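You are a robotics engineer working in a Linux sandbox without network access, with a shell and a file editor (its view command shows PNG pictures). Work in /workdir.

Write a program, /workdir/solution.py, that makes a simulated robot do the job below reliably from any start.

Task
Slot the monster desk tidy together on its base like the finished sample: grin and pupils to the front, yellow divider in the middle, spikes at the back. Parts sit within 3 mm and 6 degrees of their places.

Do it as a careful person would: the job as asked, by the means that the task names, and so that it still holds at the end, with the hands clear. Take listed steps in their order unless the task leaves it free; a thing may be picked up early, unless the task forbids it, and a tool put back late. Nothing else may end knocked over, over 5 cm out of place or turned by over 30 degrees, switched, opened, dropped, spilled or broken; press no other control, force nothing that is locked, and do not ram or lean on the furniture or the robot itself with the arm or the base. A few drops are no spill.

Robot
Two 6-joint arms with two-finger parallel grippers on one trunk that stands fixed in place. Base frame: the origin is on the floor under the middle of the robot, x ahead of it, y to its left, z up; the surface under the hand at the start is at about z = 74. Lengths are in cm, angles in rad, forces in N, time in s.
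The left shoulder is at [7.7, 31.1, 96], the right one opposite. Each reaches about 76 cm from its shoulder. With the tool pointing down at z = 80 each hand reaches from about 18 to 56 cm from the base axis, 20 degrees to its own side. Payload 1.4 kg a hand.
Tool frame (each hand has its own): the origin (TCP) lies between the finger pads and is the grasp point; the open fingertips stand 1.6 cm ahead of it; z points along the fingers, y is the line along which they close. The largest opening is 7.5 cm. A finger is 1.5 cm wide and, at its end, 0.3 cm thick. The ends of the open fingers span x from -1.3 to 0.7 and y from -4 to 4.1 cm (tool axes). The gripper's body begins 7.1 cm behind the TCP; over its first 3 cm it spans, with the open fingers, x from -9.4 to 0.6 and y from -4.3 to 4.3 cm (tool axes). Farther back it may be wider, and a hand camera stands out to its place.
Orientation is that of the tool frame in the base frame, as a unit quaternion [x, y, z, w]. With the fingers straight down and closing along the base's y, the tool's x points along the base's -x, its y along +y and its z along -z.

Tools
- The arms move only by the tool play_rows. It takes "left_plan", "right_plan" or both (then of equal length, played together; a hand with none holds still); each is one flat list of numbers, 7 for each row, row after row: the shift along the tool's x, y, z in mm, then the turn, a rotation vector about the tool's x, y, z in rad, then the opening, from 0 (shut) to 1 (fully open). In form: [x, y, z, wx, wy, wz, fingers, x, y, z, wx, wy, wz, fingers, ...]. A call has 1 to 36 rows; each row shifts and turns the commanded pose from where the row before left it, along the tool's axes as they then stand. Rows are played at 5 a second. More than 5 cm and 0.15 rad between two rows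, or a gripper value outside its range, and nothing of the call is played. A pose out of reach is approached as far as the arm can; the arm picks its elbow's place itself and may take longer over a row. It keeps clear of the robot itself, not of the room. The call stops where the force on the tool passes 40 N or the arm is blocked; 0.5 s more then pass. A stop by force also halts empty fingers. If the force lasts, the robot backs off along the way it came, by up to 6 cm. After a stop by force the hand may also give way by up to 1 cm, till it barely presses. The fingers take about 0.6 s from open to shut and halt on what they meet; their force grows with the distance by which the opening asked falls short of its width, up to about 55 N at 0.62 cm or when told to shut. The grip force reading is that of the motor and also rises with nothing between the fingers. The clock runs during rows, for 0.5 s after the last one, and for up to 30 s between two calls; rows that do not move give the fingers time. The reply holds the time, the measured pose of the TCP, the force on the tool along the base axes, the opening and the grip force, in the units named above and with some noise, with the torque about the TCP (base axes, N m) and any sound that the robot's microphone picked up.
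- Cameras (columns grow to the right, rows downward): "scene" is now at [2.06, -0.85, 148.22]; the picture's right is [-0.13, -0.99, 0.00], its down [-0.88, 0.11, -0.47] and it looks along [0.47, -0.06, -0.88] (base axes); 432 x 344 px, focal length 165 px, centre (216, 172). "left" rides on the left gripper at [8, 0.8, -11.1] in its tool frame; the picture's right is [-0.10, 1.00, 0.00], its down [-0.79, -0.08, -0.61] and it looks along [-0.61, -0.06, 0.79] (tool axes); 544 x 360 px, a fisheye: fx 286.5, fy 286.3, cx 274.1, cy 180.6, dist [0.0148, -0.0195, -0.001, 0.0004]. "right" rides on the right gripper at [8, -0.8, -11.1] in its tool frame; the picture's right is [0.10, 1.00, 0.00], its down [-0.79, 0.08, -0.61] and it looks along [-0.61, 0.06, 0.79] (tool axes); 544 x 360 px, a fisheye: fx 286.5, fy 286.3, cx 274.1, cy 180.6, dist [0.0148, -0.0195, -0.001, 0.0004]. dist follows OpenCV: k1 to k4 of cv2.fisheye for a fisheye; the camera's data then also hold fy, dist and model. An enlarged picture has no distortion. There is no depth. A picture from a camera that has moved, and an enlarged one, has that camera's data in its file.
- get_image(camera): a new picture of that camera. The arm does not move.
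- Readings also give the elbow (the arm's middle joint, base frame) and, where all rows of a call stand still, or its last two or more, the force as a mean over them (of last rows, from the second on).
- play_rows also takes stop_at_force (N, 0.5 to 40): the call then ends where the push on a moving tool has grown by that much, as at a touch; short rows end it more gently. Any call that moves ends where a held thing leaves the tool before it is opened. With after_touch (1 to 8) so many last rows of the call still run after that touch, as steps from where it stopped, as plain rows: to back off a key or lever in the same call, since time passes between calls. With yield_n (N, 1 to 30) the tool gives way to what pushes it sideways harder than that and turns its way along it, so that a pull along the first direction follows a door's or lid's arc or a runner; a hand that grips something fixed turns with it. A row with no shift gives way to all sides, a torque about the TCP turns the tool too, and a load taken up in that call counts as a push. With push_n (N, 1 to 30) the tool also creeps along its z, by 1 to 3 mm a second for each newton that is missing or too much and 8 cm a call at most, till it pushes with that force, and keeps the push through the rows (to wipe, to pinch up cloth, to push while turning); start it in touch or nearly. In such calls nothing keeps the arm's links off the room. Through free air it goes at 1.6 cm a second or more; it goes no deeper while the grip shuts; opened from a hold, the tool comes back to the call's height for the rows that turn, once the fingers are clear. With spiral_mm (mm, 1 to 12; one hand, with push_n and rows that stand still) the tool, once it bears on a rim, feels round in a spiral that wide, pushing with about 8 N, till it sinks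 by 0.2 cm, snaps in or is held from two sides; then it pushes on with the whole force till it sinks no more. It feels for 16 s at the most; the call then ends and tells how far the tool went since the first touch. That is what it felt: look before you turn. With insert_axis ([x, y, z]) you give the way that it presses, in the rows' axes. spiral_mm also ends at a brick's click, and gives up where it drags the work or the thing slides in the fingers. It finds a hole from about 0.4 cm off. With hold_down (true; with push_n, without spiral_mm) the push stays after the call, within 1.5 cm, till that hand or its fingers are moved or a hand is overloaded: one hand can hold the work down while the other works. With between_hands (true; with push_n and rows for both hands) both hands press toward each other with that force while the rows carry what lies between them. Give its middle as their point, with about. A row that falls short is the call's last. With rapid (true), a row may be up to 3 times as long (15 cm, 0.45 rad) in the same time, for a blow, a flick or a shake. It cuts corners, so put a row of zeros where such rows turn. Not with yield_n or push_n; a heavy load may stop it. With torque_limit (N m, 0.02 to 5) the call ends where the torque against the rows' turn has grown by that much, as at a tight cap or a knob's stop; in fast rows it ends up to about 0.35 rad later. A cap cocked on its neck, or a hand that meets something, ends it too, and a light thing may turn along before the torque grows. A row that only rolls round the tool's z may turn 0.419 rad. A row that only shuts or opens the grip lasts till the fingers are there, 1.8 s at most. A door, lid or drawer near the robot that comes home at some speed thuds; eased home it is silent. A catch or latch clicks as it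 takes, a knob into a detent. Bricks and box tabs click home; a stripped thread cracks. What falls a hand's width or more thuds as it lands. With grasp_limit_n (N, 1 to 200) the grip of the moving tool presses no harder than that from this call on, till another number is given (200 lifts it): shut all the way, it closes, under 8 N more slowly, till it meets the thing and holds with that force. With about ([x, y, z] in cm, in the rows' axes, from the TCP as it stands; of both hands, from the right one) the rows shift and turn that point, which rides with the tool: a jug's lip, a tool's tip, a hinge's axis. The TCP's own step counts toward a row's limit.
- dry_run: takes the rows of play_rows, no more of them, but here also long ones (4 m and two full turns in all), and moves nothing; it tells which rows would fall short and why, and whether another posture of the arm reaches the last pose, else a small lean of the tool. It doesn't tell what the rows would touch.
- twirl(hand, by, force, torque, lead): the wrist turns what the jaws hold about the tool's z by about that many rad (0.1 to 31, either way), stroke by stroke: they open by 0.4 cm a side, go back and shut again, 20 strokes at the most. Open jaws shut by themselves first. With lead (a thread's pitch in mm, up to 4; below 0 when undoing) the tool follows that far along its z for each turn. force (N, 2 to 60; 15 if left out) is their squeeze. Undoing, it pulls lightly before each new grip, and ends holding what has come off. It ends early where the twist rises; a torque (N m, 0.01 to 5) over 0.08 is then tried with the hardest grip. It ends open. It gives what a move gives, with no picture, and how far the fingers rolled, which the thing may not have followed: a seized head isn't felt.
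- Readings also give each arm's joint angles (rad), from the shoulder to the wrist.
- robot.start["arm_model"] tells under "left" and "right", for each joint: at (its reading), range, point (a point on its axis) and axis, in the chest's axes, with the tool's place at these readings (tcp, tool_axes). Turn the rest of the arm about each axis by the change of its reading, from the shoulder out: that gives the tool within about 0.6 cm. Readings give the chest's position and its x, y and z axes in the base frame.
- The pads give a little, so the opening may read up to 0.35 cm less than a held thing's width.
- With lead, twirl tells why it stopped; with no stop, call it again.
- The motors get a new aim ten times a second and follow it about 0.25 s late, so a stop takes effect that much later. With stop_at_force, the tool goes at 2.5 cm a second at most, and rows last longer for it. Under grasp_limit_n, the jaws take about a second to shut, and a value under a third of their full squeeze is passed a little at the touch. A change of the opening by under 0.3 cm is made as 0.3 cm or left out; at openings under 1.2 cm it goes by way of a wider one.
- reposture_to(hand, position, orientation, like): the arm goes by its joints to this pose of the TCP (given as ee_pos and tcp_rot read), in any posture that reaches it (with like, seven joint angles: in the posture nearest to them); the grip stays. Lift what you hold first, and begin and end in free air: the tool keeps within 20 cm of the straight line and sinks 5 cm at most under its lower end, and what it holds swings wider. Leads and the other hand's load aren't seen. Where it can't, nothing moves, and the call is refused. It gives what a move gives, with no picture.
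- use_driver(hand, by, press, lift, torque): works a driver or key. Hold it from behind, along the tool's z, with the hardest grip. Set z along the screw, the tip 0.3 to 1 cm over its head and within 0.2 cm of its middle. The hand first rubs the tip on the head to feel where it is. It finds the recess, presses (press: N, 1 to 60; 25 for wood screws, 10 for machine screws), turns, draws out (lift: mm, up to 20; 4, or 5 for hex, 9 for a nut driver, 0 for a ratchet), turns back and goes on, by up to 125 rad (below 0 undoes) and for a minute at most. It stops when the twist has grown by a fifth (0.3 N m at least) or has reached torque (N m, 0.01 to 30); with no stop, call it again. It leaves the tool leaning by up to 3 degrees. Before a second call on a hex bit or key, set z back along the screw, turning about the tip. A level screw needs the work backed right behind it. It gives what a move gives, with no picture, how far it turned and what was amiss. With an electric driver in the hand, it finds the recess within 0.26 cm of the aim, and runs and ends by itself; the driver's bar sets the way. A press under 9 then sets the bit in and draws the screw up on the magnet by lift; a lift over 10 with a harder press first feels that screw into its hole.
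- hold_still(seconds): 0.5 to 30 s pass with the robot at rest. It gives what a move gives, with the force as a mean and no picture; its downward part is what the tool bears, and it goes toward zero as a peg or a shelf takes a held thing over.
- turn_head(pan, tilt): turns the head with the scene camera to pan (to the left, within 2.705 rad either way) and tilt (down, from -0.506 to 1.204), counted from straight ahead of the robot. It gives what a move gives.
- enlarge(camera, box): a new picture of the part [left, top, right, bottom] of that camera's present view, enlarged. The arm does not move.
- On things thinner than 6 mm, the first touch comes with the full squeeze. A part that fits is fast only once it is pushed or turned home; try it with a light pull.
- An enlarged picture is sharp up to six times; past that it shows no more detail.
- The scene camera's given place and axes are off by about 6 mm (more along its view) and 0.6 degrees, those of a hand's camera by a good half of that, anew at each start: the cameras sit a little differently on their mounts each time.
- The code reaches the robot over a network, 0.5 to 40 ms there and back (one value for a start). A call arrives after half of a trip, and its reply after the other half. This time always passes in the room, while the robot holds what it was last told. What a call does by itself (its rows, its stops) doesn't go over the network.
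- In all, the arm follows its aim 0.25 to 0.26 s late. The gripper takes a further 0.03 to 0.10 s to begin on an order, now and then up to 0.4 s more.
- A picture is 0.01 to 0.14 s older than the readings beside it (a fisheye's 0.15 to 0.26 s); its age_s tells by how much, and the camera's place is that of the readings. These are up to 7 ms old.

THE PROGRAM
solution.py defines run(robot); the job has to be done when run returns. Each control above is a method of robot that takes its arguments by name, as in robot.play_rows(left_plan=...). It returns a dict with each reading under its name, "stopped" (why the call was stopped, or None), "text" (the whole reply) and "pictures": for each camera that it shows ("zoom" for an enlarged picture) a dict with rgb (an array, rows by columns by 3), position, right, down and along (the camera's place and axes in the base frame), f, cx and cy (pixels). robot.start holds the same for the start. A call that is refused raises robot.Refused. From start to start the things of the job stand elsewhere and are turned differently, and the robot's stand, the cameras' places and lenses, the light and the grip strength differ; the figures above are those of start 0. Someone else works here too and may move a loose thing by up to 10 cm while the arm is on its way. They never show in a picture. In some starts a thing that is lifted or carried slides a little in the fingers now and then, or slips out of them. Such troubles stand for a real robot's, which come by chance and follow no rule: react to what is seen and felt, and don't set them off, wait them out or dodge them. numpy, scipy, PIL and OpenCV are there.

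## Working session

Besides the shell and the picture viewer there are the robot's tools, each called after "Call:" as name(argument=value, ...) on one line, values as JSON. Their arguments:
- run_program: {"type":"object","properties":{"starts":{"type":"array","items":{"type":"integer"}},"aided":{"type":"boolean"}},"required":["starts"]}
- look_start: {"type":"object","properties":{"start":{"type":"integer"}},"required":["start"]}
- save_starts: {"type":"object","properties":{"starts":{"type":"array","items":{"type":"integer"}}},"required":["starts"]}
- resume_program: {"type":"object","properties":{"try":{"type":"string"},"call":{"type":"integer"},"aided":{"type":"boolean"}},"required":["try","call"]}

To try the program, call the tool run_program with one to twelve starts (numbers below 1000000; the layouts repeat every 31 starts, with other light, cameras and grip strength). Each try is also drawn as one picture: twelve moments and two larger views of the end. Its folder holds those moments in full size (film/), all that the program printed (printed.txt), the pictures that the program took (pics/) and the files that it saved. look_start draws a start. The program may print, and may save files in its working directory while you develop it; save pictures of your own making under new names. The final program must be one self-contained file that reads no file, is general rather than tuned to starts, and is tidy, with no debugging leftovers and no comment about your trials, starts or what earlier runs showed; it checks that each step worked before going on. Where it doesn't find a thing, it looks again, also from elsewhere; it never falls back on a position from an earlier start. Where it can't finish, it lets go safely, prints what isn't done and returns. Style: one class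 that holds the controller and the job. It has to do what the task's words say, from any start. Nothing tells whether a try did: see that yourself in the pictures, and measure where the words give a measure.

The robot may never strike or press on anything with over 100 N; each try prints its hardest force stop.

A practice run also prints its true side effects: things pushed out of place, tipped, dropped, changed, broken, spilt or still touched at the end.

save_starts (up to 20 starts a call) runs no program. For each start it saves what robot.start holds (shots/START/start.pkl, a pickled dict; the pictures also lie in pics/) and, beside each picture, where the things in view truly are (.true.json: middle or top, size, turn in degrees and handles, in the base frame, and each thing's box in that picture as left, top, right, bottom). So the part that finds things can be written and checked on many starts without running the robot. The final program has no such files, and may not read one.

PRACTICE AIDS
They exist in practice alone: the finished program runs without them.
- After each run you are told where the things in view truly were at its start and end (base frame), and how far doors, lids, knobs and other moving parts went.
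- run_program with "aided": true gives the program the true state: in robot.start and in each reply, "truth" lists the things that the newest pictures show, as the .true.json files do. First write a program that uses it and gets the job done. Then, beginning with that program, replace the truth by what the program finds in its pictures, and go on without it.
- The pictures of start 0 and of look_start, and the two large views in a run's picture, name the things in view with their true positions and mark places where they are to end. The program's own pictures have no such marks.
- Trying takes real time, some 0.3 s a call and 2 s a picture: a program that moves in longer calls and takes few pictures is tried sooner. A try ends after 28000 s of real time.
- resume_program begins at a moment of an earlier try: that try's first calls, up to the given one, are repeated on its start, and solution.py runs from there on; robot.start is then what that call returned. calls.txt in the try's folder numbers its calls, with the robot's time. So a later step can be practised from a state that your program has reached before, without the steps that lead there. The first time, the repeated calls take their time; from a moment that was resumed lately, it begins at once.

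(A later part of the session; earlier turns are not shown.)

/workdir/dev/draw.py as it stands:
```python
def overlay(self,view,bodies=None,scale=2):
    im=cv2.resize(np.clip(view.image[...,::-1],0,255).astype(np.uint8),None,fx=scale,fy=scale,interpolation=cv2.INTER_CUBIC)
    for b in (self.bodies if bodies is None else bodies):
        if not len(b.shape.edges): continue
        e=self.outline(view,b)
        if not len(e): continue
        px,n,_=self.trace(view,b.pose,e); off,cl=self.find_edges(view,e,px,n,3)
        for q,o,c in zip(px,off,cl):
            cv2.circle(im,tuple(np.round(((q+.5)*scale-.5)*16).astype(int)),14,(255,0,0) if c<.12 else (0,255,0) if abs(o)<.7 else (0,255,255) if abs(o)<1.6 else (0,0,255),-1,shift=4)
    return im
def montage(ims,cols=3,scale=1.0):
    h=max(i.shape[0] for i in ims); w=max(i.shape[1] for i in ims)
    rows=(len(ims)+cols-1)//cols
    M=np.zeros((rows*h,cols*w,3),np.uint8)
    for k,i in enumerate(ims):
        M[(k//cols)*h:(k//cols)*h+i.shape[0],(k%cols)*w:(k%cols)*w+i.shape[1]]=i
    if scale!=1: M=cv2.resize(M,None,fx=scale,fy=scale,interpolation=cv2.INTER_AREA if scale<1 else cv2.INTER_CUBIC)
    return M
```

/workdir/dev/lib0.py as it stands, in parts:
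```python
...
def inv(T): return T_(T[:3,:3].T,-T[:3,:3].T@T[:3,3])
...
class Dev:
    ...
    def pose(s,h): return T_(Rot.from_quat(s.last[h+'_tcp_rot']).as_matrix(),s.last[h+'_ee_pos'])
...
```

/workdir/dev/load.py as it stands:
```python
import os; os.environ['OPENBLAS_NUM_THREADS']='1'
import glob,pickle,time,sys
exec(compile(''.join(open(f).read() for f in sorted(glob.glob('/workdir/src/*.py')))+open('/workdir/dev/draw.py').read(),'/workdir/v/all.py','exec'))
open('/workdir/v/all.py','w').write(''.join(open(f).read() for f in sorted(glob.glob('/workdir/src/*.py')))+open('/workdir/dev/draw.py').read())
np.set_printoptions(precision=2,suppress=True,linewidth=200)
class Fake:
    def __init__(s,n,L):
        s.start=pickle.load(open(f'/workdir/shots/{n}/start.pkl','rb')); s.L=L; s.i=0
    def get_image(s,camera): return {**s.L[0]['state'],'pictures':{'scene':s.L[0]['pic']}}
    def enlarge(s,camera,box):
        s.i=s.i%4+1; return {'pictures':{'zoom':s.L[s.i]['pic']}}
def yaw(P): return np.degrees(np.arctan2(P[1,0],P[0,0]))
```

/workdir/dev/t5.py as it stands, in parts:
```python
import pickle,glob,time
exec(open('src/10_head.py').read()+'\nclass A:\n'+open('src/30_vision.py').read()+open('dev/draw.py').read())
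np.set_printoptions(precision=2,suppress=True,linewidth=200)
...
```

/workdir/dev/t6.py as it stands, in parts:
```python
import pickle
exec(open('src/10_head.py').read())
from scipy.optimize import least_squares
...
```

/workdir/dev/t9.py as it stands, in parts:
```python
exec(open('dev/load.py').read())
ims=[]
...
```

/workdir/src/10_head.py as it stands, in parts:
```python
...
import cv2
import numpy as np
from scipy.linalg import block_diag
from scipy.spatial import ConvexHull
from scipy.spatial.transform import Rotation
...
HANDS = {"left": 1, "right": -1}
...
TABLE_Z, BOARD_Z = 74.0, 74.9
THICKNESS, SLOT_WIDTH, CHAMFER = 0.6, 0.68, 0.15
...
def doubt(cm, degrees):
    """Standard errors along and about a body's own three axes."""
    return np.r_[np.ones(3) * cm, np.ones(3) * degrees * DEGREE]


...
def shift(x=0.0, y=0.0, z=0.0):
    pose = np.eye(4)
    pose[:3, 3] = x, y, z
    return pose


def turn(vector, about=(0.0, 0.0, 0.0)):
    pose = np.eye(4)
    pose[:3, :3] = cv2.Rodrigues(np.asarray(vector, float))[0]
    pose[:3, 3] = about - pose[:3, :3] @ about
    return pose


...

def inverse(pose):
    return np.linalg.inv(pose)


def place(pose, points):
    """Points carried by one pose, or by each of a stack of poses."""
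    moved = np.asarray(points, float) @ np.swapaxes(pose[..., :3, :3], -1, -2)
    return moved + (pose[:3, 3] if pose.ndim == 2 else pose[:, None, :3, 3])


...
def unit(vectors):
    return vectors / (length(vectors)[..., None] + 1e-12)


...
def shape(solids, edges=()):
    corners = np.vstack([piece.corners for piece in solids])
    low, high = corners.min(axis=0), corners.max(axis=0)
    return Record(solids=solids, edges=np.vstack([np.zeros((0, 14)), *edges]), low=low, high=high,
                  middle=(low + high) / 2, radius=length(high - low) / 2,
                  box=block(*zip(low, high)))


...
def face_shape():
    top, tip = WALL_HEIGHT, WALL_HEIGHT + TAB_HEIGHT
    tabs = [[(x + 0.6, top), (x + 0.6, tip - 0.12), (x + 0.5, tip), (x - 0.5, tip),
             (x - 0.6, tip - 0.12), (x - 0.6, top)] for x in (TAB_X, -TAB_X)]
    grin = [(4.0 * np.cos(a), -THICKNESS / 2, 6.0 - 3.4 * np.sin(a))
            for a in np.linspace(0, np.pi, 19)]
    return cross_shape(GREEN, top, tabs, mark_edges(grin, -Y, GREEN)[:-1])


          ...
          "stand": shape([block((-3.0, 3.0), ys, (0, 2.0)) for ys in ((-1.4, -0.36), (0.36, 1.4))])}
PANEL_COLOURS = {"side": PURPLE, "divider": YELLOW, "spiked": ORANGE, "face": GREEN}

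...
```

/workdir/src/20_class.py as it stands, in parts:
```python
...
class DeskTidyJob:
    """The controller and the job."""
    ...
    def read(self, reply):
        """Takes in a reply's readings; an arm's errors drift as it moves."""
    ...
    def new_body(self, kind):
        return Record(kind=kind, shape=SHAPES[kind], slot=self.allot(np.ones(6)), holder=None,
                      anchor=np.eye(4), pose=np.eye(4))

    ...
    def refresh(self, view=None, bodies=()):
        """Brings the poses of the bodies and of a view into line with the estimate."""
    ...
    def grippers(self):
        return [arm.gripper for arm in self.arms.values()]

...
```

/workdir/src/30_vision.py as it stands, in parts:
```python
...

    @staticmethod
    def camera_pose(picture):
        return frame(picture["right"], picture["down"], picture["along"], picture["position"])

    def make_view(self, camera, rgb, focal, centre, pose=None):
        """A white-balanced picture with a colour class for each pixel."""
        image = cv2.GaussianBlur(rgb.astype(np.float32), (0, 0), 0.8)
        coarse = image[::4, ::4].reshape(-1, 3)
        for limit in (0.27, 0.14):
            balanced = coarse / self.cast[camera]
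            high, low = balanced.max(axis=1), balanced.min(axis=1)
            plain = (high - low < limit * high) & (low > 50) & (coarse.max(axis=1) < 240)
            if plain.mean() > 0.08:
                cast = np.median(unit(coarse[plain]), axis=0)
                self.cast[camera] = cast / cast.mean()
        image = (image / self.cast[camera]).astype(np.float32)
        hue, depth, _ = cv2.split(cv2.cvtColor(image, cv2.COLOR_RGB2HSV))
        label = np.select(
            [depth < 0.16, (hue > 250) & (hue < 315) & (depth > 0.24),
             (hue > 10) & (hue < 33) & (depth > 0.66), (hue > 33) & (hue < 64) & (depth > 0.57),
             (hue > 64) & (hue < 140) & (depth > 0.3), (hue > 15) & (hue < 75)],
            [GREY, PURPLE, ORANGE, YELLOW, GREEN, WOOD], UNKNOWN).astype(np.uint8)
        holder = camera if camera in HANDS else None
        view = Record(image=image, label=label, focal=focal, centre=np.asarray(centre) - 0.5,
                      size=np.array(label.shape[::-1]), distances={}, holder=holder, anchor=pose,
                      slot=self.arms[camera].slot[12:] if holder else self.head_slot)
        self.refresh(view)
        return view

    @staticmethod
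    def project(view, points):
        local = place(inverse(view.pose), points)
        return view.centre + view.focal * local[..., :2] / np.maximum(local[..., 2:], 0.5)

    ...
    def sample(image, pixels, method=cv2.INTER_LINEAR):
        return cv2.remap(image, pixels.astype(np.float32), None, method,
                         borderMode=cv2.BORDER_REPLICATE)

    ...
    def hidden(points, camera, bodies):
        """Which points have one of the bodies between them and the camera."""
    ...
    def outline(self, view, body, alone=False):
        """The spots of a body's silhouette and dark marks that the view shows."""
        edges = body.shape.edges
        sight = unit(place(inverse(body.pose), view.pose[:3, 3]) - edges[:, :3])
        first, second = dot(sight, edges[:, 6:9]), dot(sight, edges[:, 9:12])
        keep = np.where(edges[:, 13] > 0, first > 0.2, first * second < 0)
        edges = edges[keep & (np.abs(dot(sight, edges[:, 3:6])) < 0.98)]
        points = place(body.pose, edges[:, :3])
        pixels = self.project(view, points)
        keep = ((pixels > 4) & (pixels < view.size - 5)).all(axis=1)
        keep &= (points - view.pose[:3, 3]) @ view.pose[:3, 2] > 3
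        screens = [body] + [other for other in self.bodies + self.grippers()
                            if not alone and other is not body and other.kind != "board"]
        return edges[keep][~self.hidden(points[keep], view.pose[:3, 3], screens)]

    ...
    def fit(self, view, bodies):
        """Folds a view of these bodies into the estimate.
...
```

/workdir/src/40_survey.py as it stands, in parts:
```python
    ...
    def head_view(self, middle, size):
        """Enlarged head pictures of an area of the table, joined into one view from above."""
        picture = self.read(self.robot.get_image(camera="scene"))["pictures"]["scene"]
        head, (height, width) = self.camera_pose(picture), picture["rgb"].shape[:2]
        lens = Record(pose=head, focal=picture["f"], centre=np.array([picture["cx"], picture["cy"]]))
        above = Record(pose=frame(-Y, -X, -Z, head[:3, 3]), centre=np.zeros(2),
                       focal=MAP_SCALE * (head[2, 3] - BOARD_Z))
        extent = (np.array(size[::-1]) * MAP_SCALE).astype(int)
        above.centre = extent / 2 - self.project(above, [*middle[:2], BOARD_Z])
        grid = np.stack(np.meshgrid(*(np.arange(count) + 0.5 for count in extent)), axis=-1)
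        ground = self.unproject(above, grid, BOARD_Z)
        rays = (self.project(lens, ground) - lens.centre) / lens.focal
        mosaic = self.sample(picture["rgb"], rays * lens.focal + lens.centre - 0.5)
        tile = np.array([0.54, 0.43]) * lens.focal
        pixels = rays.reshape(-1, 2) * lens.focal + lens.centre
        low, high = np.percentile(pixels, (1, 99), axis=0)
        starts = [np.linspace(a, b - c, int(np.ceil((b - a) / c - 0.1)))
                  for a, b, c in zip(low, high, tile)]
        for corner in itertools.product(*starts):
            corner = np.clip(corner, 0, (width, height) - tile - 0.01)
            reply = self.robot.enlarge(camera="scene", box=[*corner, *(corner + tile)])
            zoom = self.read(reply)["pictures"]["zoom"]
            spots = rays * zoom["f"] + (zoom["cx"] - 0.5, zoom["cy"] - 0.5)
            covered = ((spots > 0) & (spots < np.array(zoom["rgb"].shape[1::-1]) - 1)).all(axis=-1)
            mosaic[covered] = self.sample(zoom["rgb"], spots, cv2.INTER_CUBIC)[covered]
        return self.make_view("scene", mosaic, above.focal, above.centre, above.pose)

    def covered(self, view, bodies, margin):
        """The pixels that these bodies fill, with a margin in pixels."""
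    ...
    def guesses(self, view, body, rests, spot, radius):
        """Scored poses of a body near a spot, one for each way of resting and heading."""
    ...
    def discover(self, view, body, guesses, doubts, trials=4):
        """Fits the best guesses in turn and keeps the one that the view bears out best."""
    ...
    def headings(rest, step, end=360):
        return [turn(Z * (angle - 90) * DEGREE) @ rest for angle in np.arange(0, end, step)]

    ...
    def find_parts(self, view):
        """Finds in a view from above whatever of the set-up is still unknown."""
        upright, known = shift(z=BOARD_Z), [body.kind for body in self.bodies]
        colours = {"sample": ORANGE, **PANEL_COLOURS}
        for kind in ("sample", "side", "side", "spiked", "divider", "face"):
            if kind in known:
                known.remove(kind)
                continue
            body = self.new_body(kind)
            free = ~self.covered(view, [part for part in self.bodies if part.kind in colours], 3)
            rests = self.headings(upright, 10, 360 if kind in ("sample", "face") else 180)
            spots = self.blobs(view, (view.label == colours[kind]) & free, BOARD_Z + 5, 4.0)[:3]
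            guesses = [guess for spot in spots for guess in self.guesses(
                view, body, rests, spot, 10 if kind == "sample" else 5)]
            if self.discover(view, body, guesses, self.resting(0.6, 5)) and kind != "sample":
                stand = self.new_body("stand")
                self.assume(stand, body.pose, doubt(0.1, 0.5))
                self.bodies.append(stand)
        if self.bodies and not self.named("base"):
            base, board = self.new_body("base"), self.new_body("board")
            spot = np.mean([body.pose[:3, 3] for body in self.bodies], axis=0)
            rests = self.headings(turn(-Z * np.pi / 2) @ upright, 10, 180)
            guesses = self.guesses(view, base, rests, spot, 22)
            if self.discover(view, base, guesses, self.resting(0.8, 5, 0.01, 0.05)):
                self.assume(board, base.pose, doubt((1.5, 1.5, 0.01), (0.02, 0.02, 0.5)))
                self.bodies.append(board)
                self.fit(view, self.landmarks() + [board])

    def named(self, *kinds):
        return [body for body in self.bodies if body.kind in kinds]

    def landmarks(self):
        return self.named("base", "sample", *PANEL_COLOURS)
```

View /workdir/v/m.png

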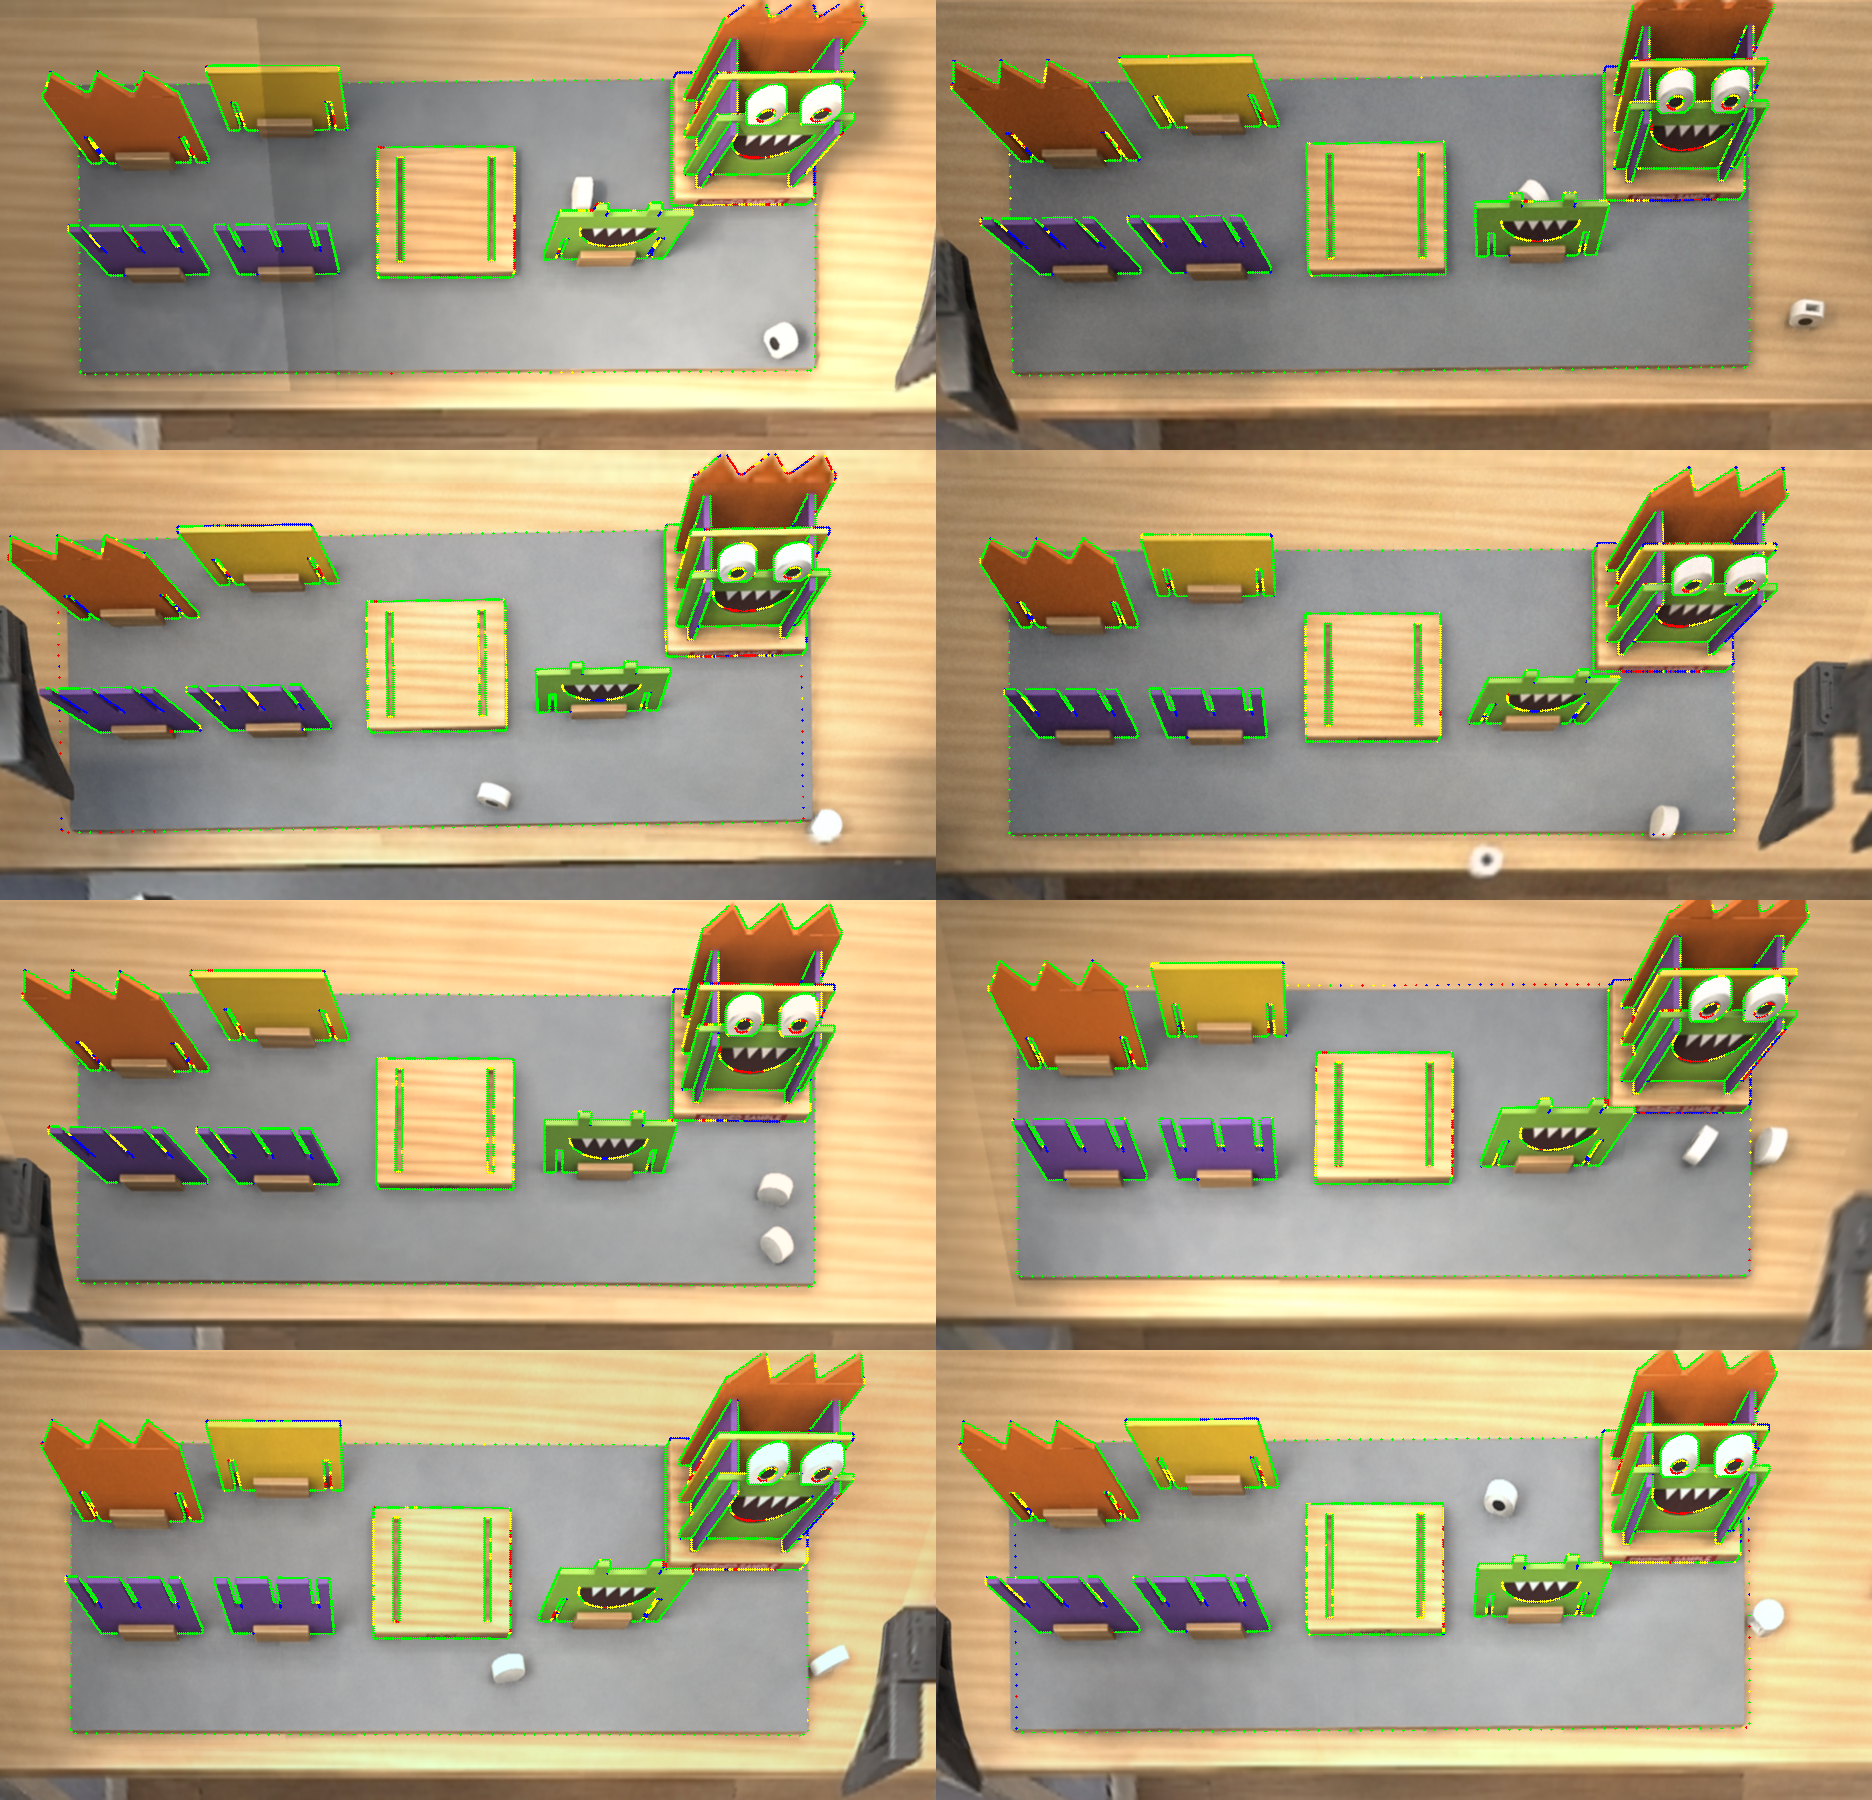

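```bash
cd /workdir; cat > dev/t10.py <<'EOF'
exec(open('dev/load.py').read())
ims=[]
for n in (0,4,7):
    L=pickle.load(open(f'runs/006_start{n}/log.pkl','rb'))
    for i,e in enumerate(L):
        if e['box'] is not None:
            im=cv2.resize(e['pic']['rgb'][...,::-1],(240,240),interpolation=cv2.INTER_AREA); cv2.putText(im,f"{n}:{i} {e['tag']}",(2,14),0,.5,(0,0,255),1); ims.append(im)
cv2.imwrite('v/m.png',montage(ims[:28],7,1)); print(len(ims))
EOF
python3 dev/t10.py
```

```text
27
```

View /workdir/v/m.png

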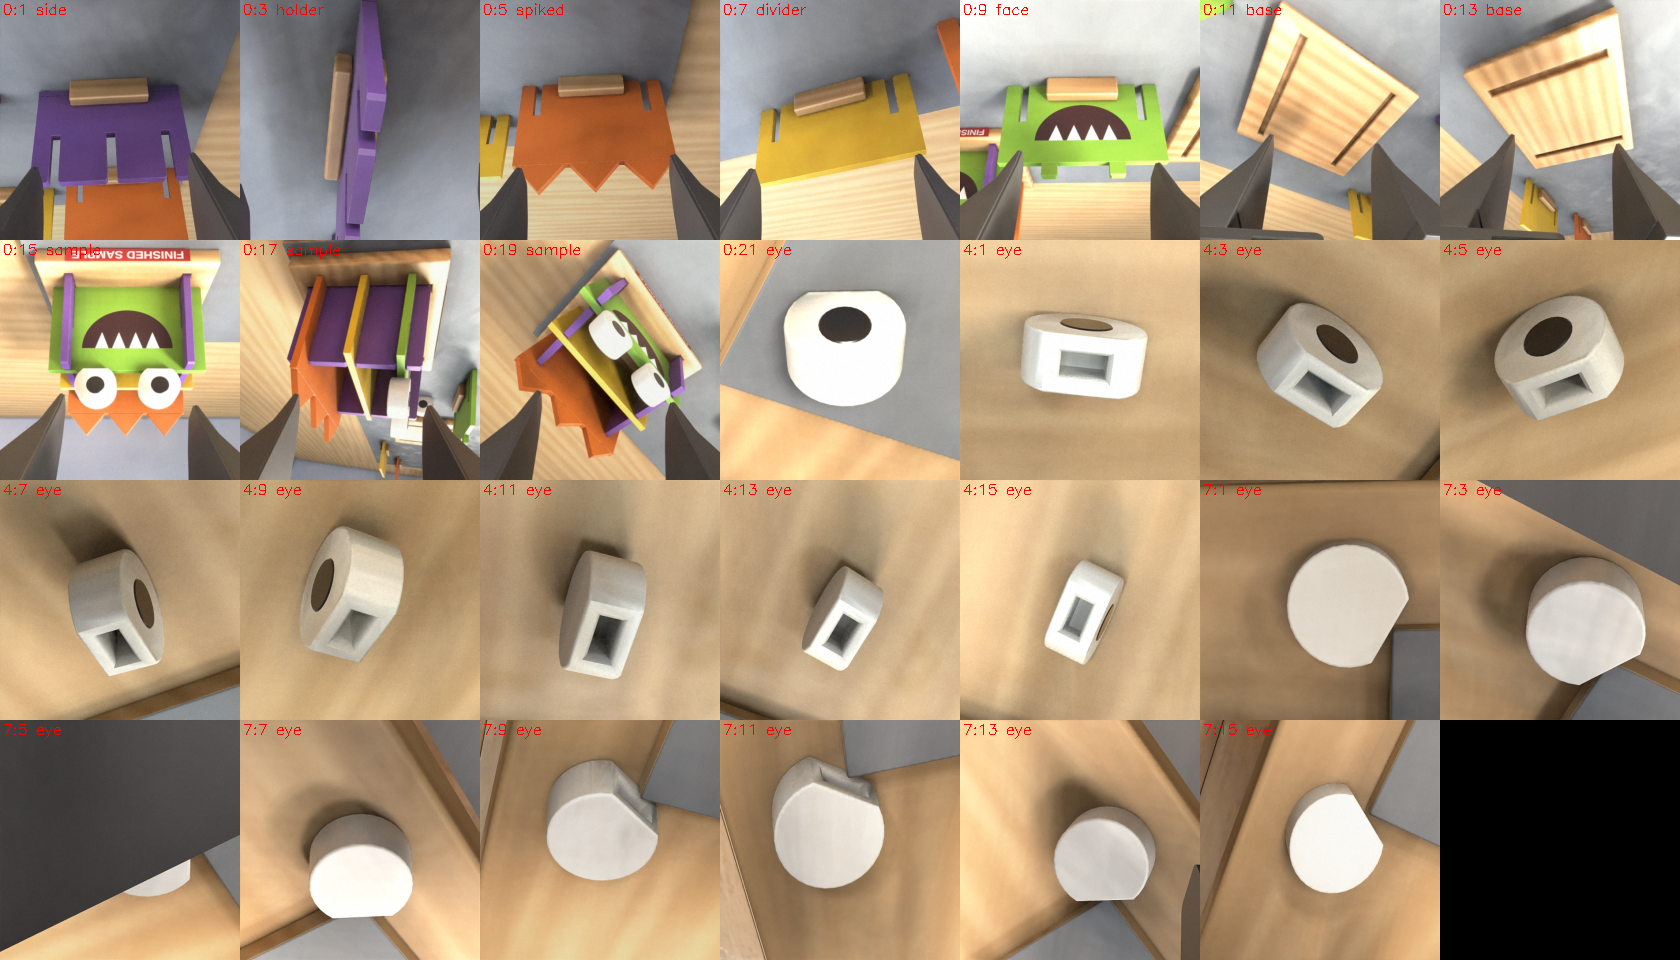

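```bash
cd /workdir; cat > dev/t11.py <<'EOF'
exec(open('dev/load.py').read())
j=DeskTidyJob(Fake(0,None))
def fitone(n,i,kind,rests,spot,plane_y,ext):
    L=pickle.load(open(f'runs/006_start{n}/log.pkl','rb')); p=L[i]['pic']
    j.bodies=[]; j.estimate[:]=0; j.covariance=np.eye(len(j.estimate))*1e-8
    v=j.make_view('scene',p['rgb'],p['f'],(p['cx'],p['cy']),j.camera_pose(p))
    b=j.new_body(kind); s0=b.shape
    b.shape=shape(s0.solids,[s0.edges[s0.edges[:,13]==0]]) if kind!='eye' else s0
    g=j.guesses(v,b,rests,np.array(spot),4.1 if kind=='eye' else 3)
    ok=j.discover(v,b,g,lambda P:doubt(.6,4),trials=5); print(n,i,kind,ok,round(b.support,2),end='; ')
    xs=np.linspace(*ext[:2],500); zs=np.linspace(ext[3],ext[2],500)
    G=np.stack(np.meshgrid(xs,zs),-1); P=np.stack([G[...,0],0*G[...,0]+plane_y,G[...,1]],-1) if kind!='sock' else 0
    R=j.sample(v.image,j.project(v,place(b.pose,P.reshape(-1,3))).reshape(500,500,2)); 
    R=np.ascontiguousarray(np.clip(R[...,::-1],0,255).astype(np.uint8))
    m=(R[...,1]<0.55*np.percentile(R[...,1],70)).astype(np.uint8); k,lab,st,c=cv2.connectedComponentsWithStats(m)
    l=lab[(280 if kind=='eye' else 290),250]
    if l: x,y,w,h,_=st[l]; print('x',xs[[x,x+w-1]],'z',zs[[y,y+h-1]])
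    else: print()
    return [R,cv2.resize(overlay(j,v,[b],1),(500,500))]
ims=fitone(0,9,'face',j.headings(shift(z=74.9),10),[41,-20.5,79.5],-.3,(-7,7,-2,12))
ims+=fitone(0,21,'eye',j.headings(shift(z=74.9),10),[31,-39.4,76.4],-.8,(-2,2,-.7,3.3))
e=[t for t in pickle.load(open('runs/006_start4/log.pkl','rb'))[0]['truth'] if t['name']=='wooden eye' and t['centre'][2]<76][0]
for i in(3,5,9): ims+=fitone(4,i,'eye',j.headings(shift(z=77)@turn(Y*np.pi),10),e['centre'],-.8,(-2,2,-.7,3.3))
ims+=fitone(0,1,'side',j.headings(shift(z=74.9),10,180),[39.5,14.5,79.2],-.3,(-6,6,-2,10))
cv2.imwrite('v/m.png',montage(ims,4,.8))
EOF
python3 dev/t11.py
```

```text
0 9 face True 0.77; x [-3.83  3.83] z [5.97 2.4 ]
0 21 eye True 0.84; 
4 3 eye True 0.83; 
4 5 eye True 0.62; x [-0.48  0.73] z [1.36 0.63]
4 9 eye True 0.63; 
0 1 side False 0.02; 
```

View /workdir/v/m.png

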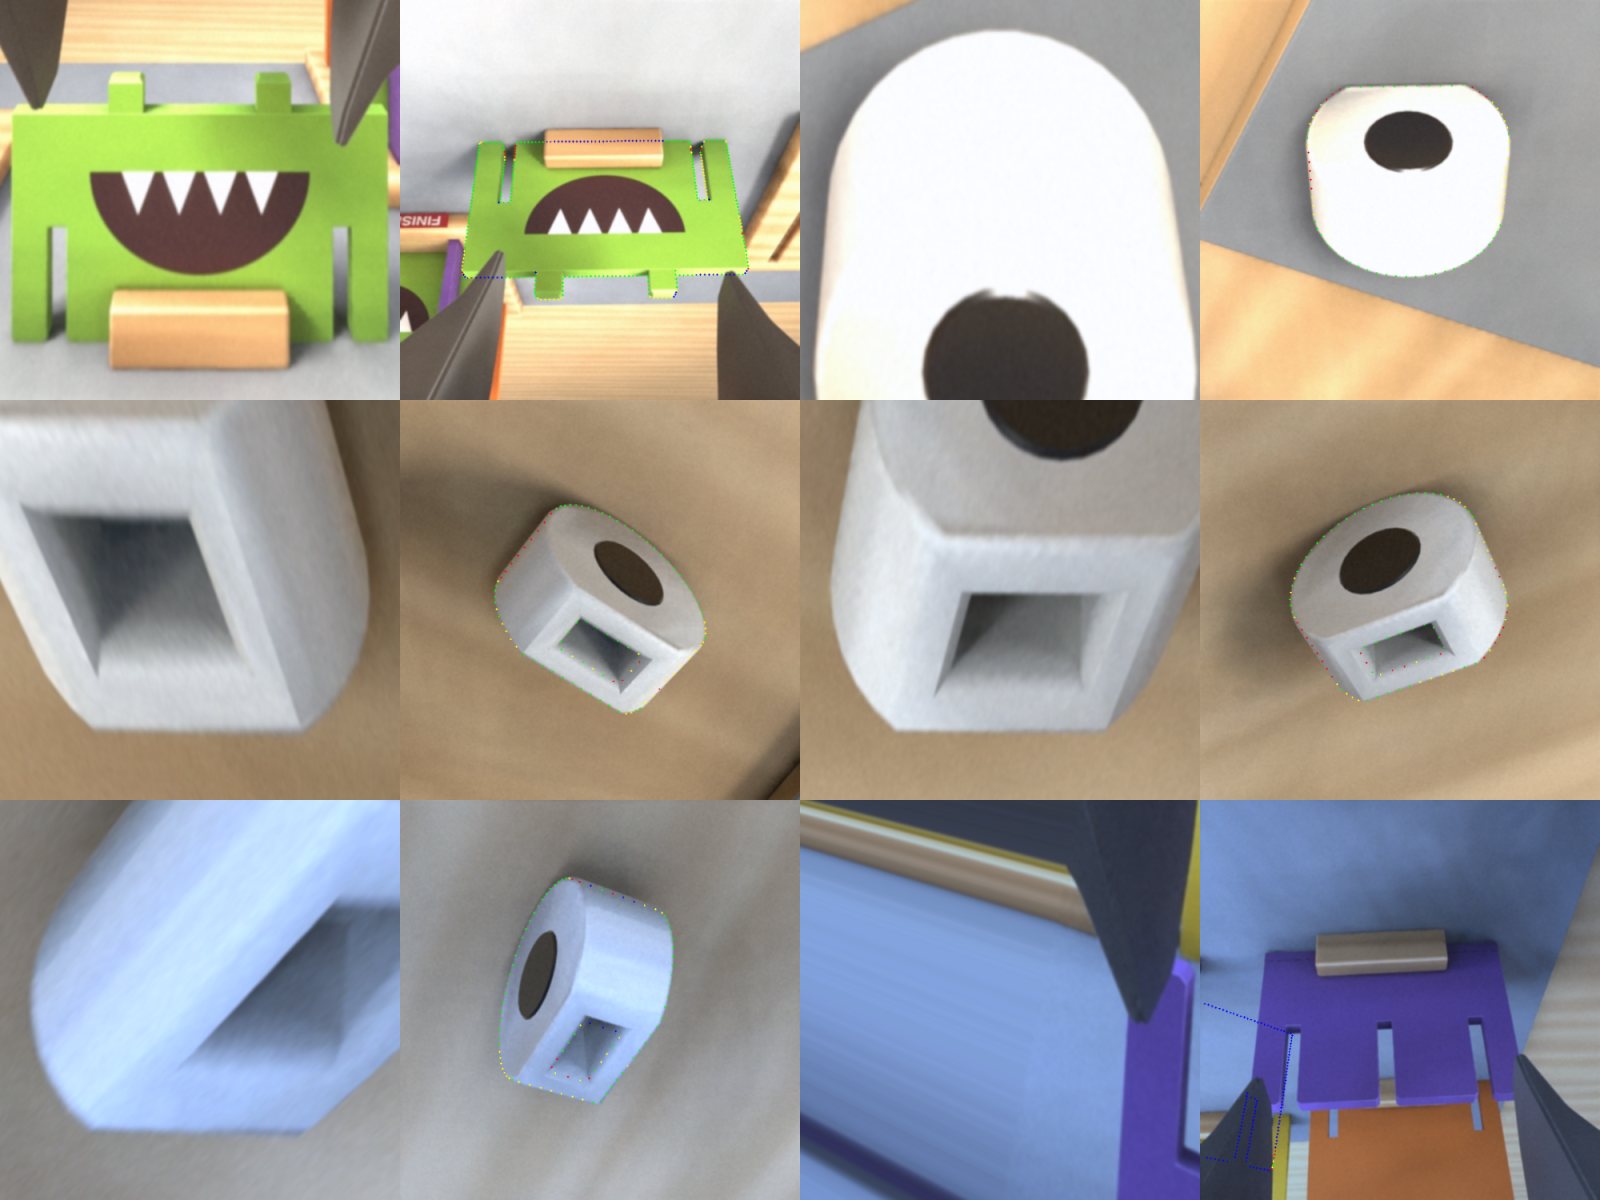

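```bash
cd /workdir; python3 - <<'EOF'
s=open('src/30_vision.py').read()
a=s.index("    def make_view("); b=s.index("        hue, depth, _ =")
s=s[:a]+'''    def balance(self, view, camera, image):
        """The picture with its camera's colour cast, as seen on the grey board, taken out."""
        grid = np.stack(np.meshgrid(np.arange(-34, 35, 1.5), np.arange(-12, 13, 1.5), [0.1]), -1)
        board = self.named("board")
        points = place(board[0].pose if board else WORK_AREA, grid.reshape(-1, 3))
        points = points[self.in_view(view, points)]
        points = points[~self.hidden(points, view.pose[:3, 3], self.bodies + self.grippers())]
        if len(points) > 40:
            colours = self.sample(image, self.project(view, points)[None])[0] + 1
            usable = (colours.max(axis=1) < 245) & (colours.min(axis=1) > 35)
            usable &= colours[:, 2] / colours[:, 0] > np.percentile(colours[:, 2] / colours[:, 0], 20)
            if usable.sum() > 25:
                cast = np.median(unit(colours[usable]), axis=0)
                self.cast[camera] = cast / cast.mean()
        return (image / self.cast[camera]).astype(np.float32)

    def make_view(self, camera, rgb, focal, centre, pose=None):
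        """A white-balanced picture with its camera and a colour class for each pixel."""
        holder = camera if camera in HANDS else None
        view = Record(focal=focal, centre=np.asarray(centre) - 0.5, size=np.array(rgb.shape[1::-1]),
                      distances={}, holder=holder, anchor=pose,
                      slot=self.arms[camera].slot[12:] if holder else self.head_slot)
        self.refresh(view)
        view.image = self.balance(view, camera, cv2.GaussianBlur(np.float32(rgb), (0, 0), 0.8))
'''+s[b:]
s=s.replace("cv2.cvtColor(image, cv2.COLOR_RGB2HSV)","cv2.cvtColor(view.image, cv2.COLOR_RGB2HSV)").replace("        label = np.select(","        view.label = np.select(")
a=s.index("        holder = camera if camera in HANDS else None\n        view = Record(image"); b=s.index("        return view\n",a)
s=s[:a]+s[b:]
s=s.replace('''    @staticmethod
    def unproject(''','''    def in_view(self, view, points):
        pixels = self.project(view, points)
        return (((pixels > 4) & (pixels < view.size - 5)).all(axis=-1)
                & ((points - view.pose[:3, 3]) @ view.pose[:3, 2] > 3))

    @staticmethod
    def unproject(''')
s=s.replace('''        pixels = self.project(view, points)
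        keep = ((pixels > 4) & (pixels < view.size - 5)).all(axis=1)
        keep &= (points - view.pose[:3, 3]) @ view.pose[:3, 2] > 3
''','''        keep = self.in_view(view, points)
''')
open('src/30_vision.py','w').write(s)
s=open('src/10_head.py').read()
s=s.replace('''def inverse(pose):
    return np.linalg.inv(pose)


''','').replace("import numpy as np\n","import numpy as np\nfrom numpy.linalg import inv as inverse\n")
s=s.replace("4.0 * np.cos(a), -THICKNESS / 2, 6.0 - 3.4 * np.sin(a)","3.83 * np.cos(a), -THICKNESS / 2, 6.0 - 3.6 * np.sin(a)")
s=s.replace('''PANEL_COLOURS =''','''WORK_AREA = shift(47.0, 0, BOARD_Z) @ turn(-Z * np.pi / 2)
PANEL_COLOURS =''')
open('src/10_head.py','w').write(s)
s=open('src/40_survey.py').read()
s=s.replace('''        mosaic = self.sample(picture["rgb"], rays * lens.focal + lens.centre - 0.5)
''','''        mosaic = np.float32(self.sample(picture["rgb"], rays * lens.focal + lens.centre - 0.5))
''').replace('''            mosaic[covered] = self.sample(zoom["rgb"], spots, cv2.INTER_CUBIC)[covered]
''','''            sharp = self.sample(zoom["rgb"], spots, cv2.INTER_CUBIC)[covered]
            if covered.any():
                mosaic[covered] = sharp * np.median((mosaic[covered] + 1) / (sharp + 1.0))
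''').replace('''                self.fit(view, self.landmarks() + [board])''','''                self.fit(view, self.landmarks())
                self.fit(view, [board])''')
open('src/40_survey.py','w').write(s)
s=open('dev/t11.py').read()
s=s.replace("j=DeskTidyJob(Fake(0,None))","j=DeskTidyJob(Fake(0,None)); j.balance=lambda v,c,i:i")
s=s.replace("v=j.make_view('scene',p['rgb'],p['f'],(p['cx'],p['cy'])","k=.5 if kind=='eye' else 1; v=j.make_view('scene',cv2.resize(p['rgb'],None,fx=k,fy=k,interpolation=cv2.INTER_AREA),p['f']*k,(p['cx']*k,p['cy']*k)")
s=s.replace("    xs=np.linspace","    if place(inverse(b.pose),v.pose[:3,3])[1]>0: b.pose=b.pose@turn(Z*np.pi)\n    xs=np.linspace").replace("ims+=fitone(0,1,","#").replace("(3,5,9)","(3,5,9,7)")
open('dev/t11.py','w').write(s)
EOF
python3 dev/t11.py
```

```text
0 9 face True 0.77; x [-3.83  3.83] z [5.97 2.4 ]
0 21 eye True 0.78; x [-0.73  0.73] z [2.13 0.66]
4 3 eye True 0.95; x [-0.73  0.74] z [2.24 0.67]
4 5 eye True 0.95; x [-0.73  0.74] z [2.21 0.65]
4 9 eye True 0.97; x [-0.78  0.73] z [2.25 0.66]
4 7 eye True 0.97; x [-0.72  0.79] z [2.26 0.7 ]
```

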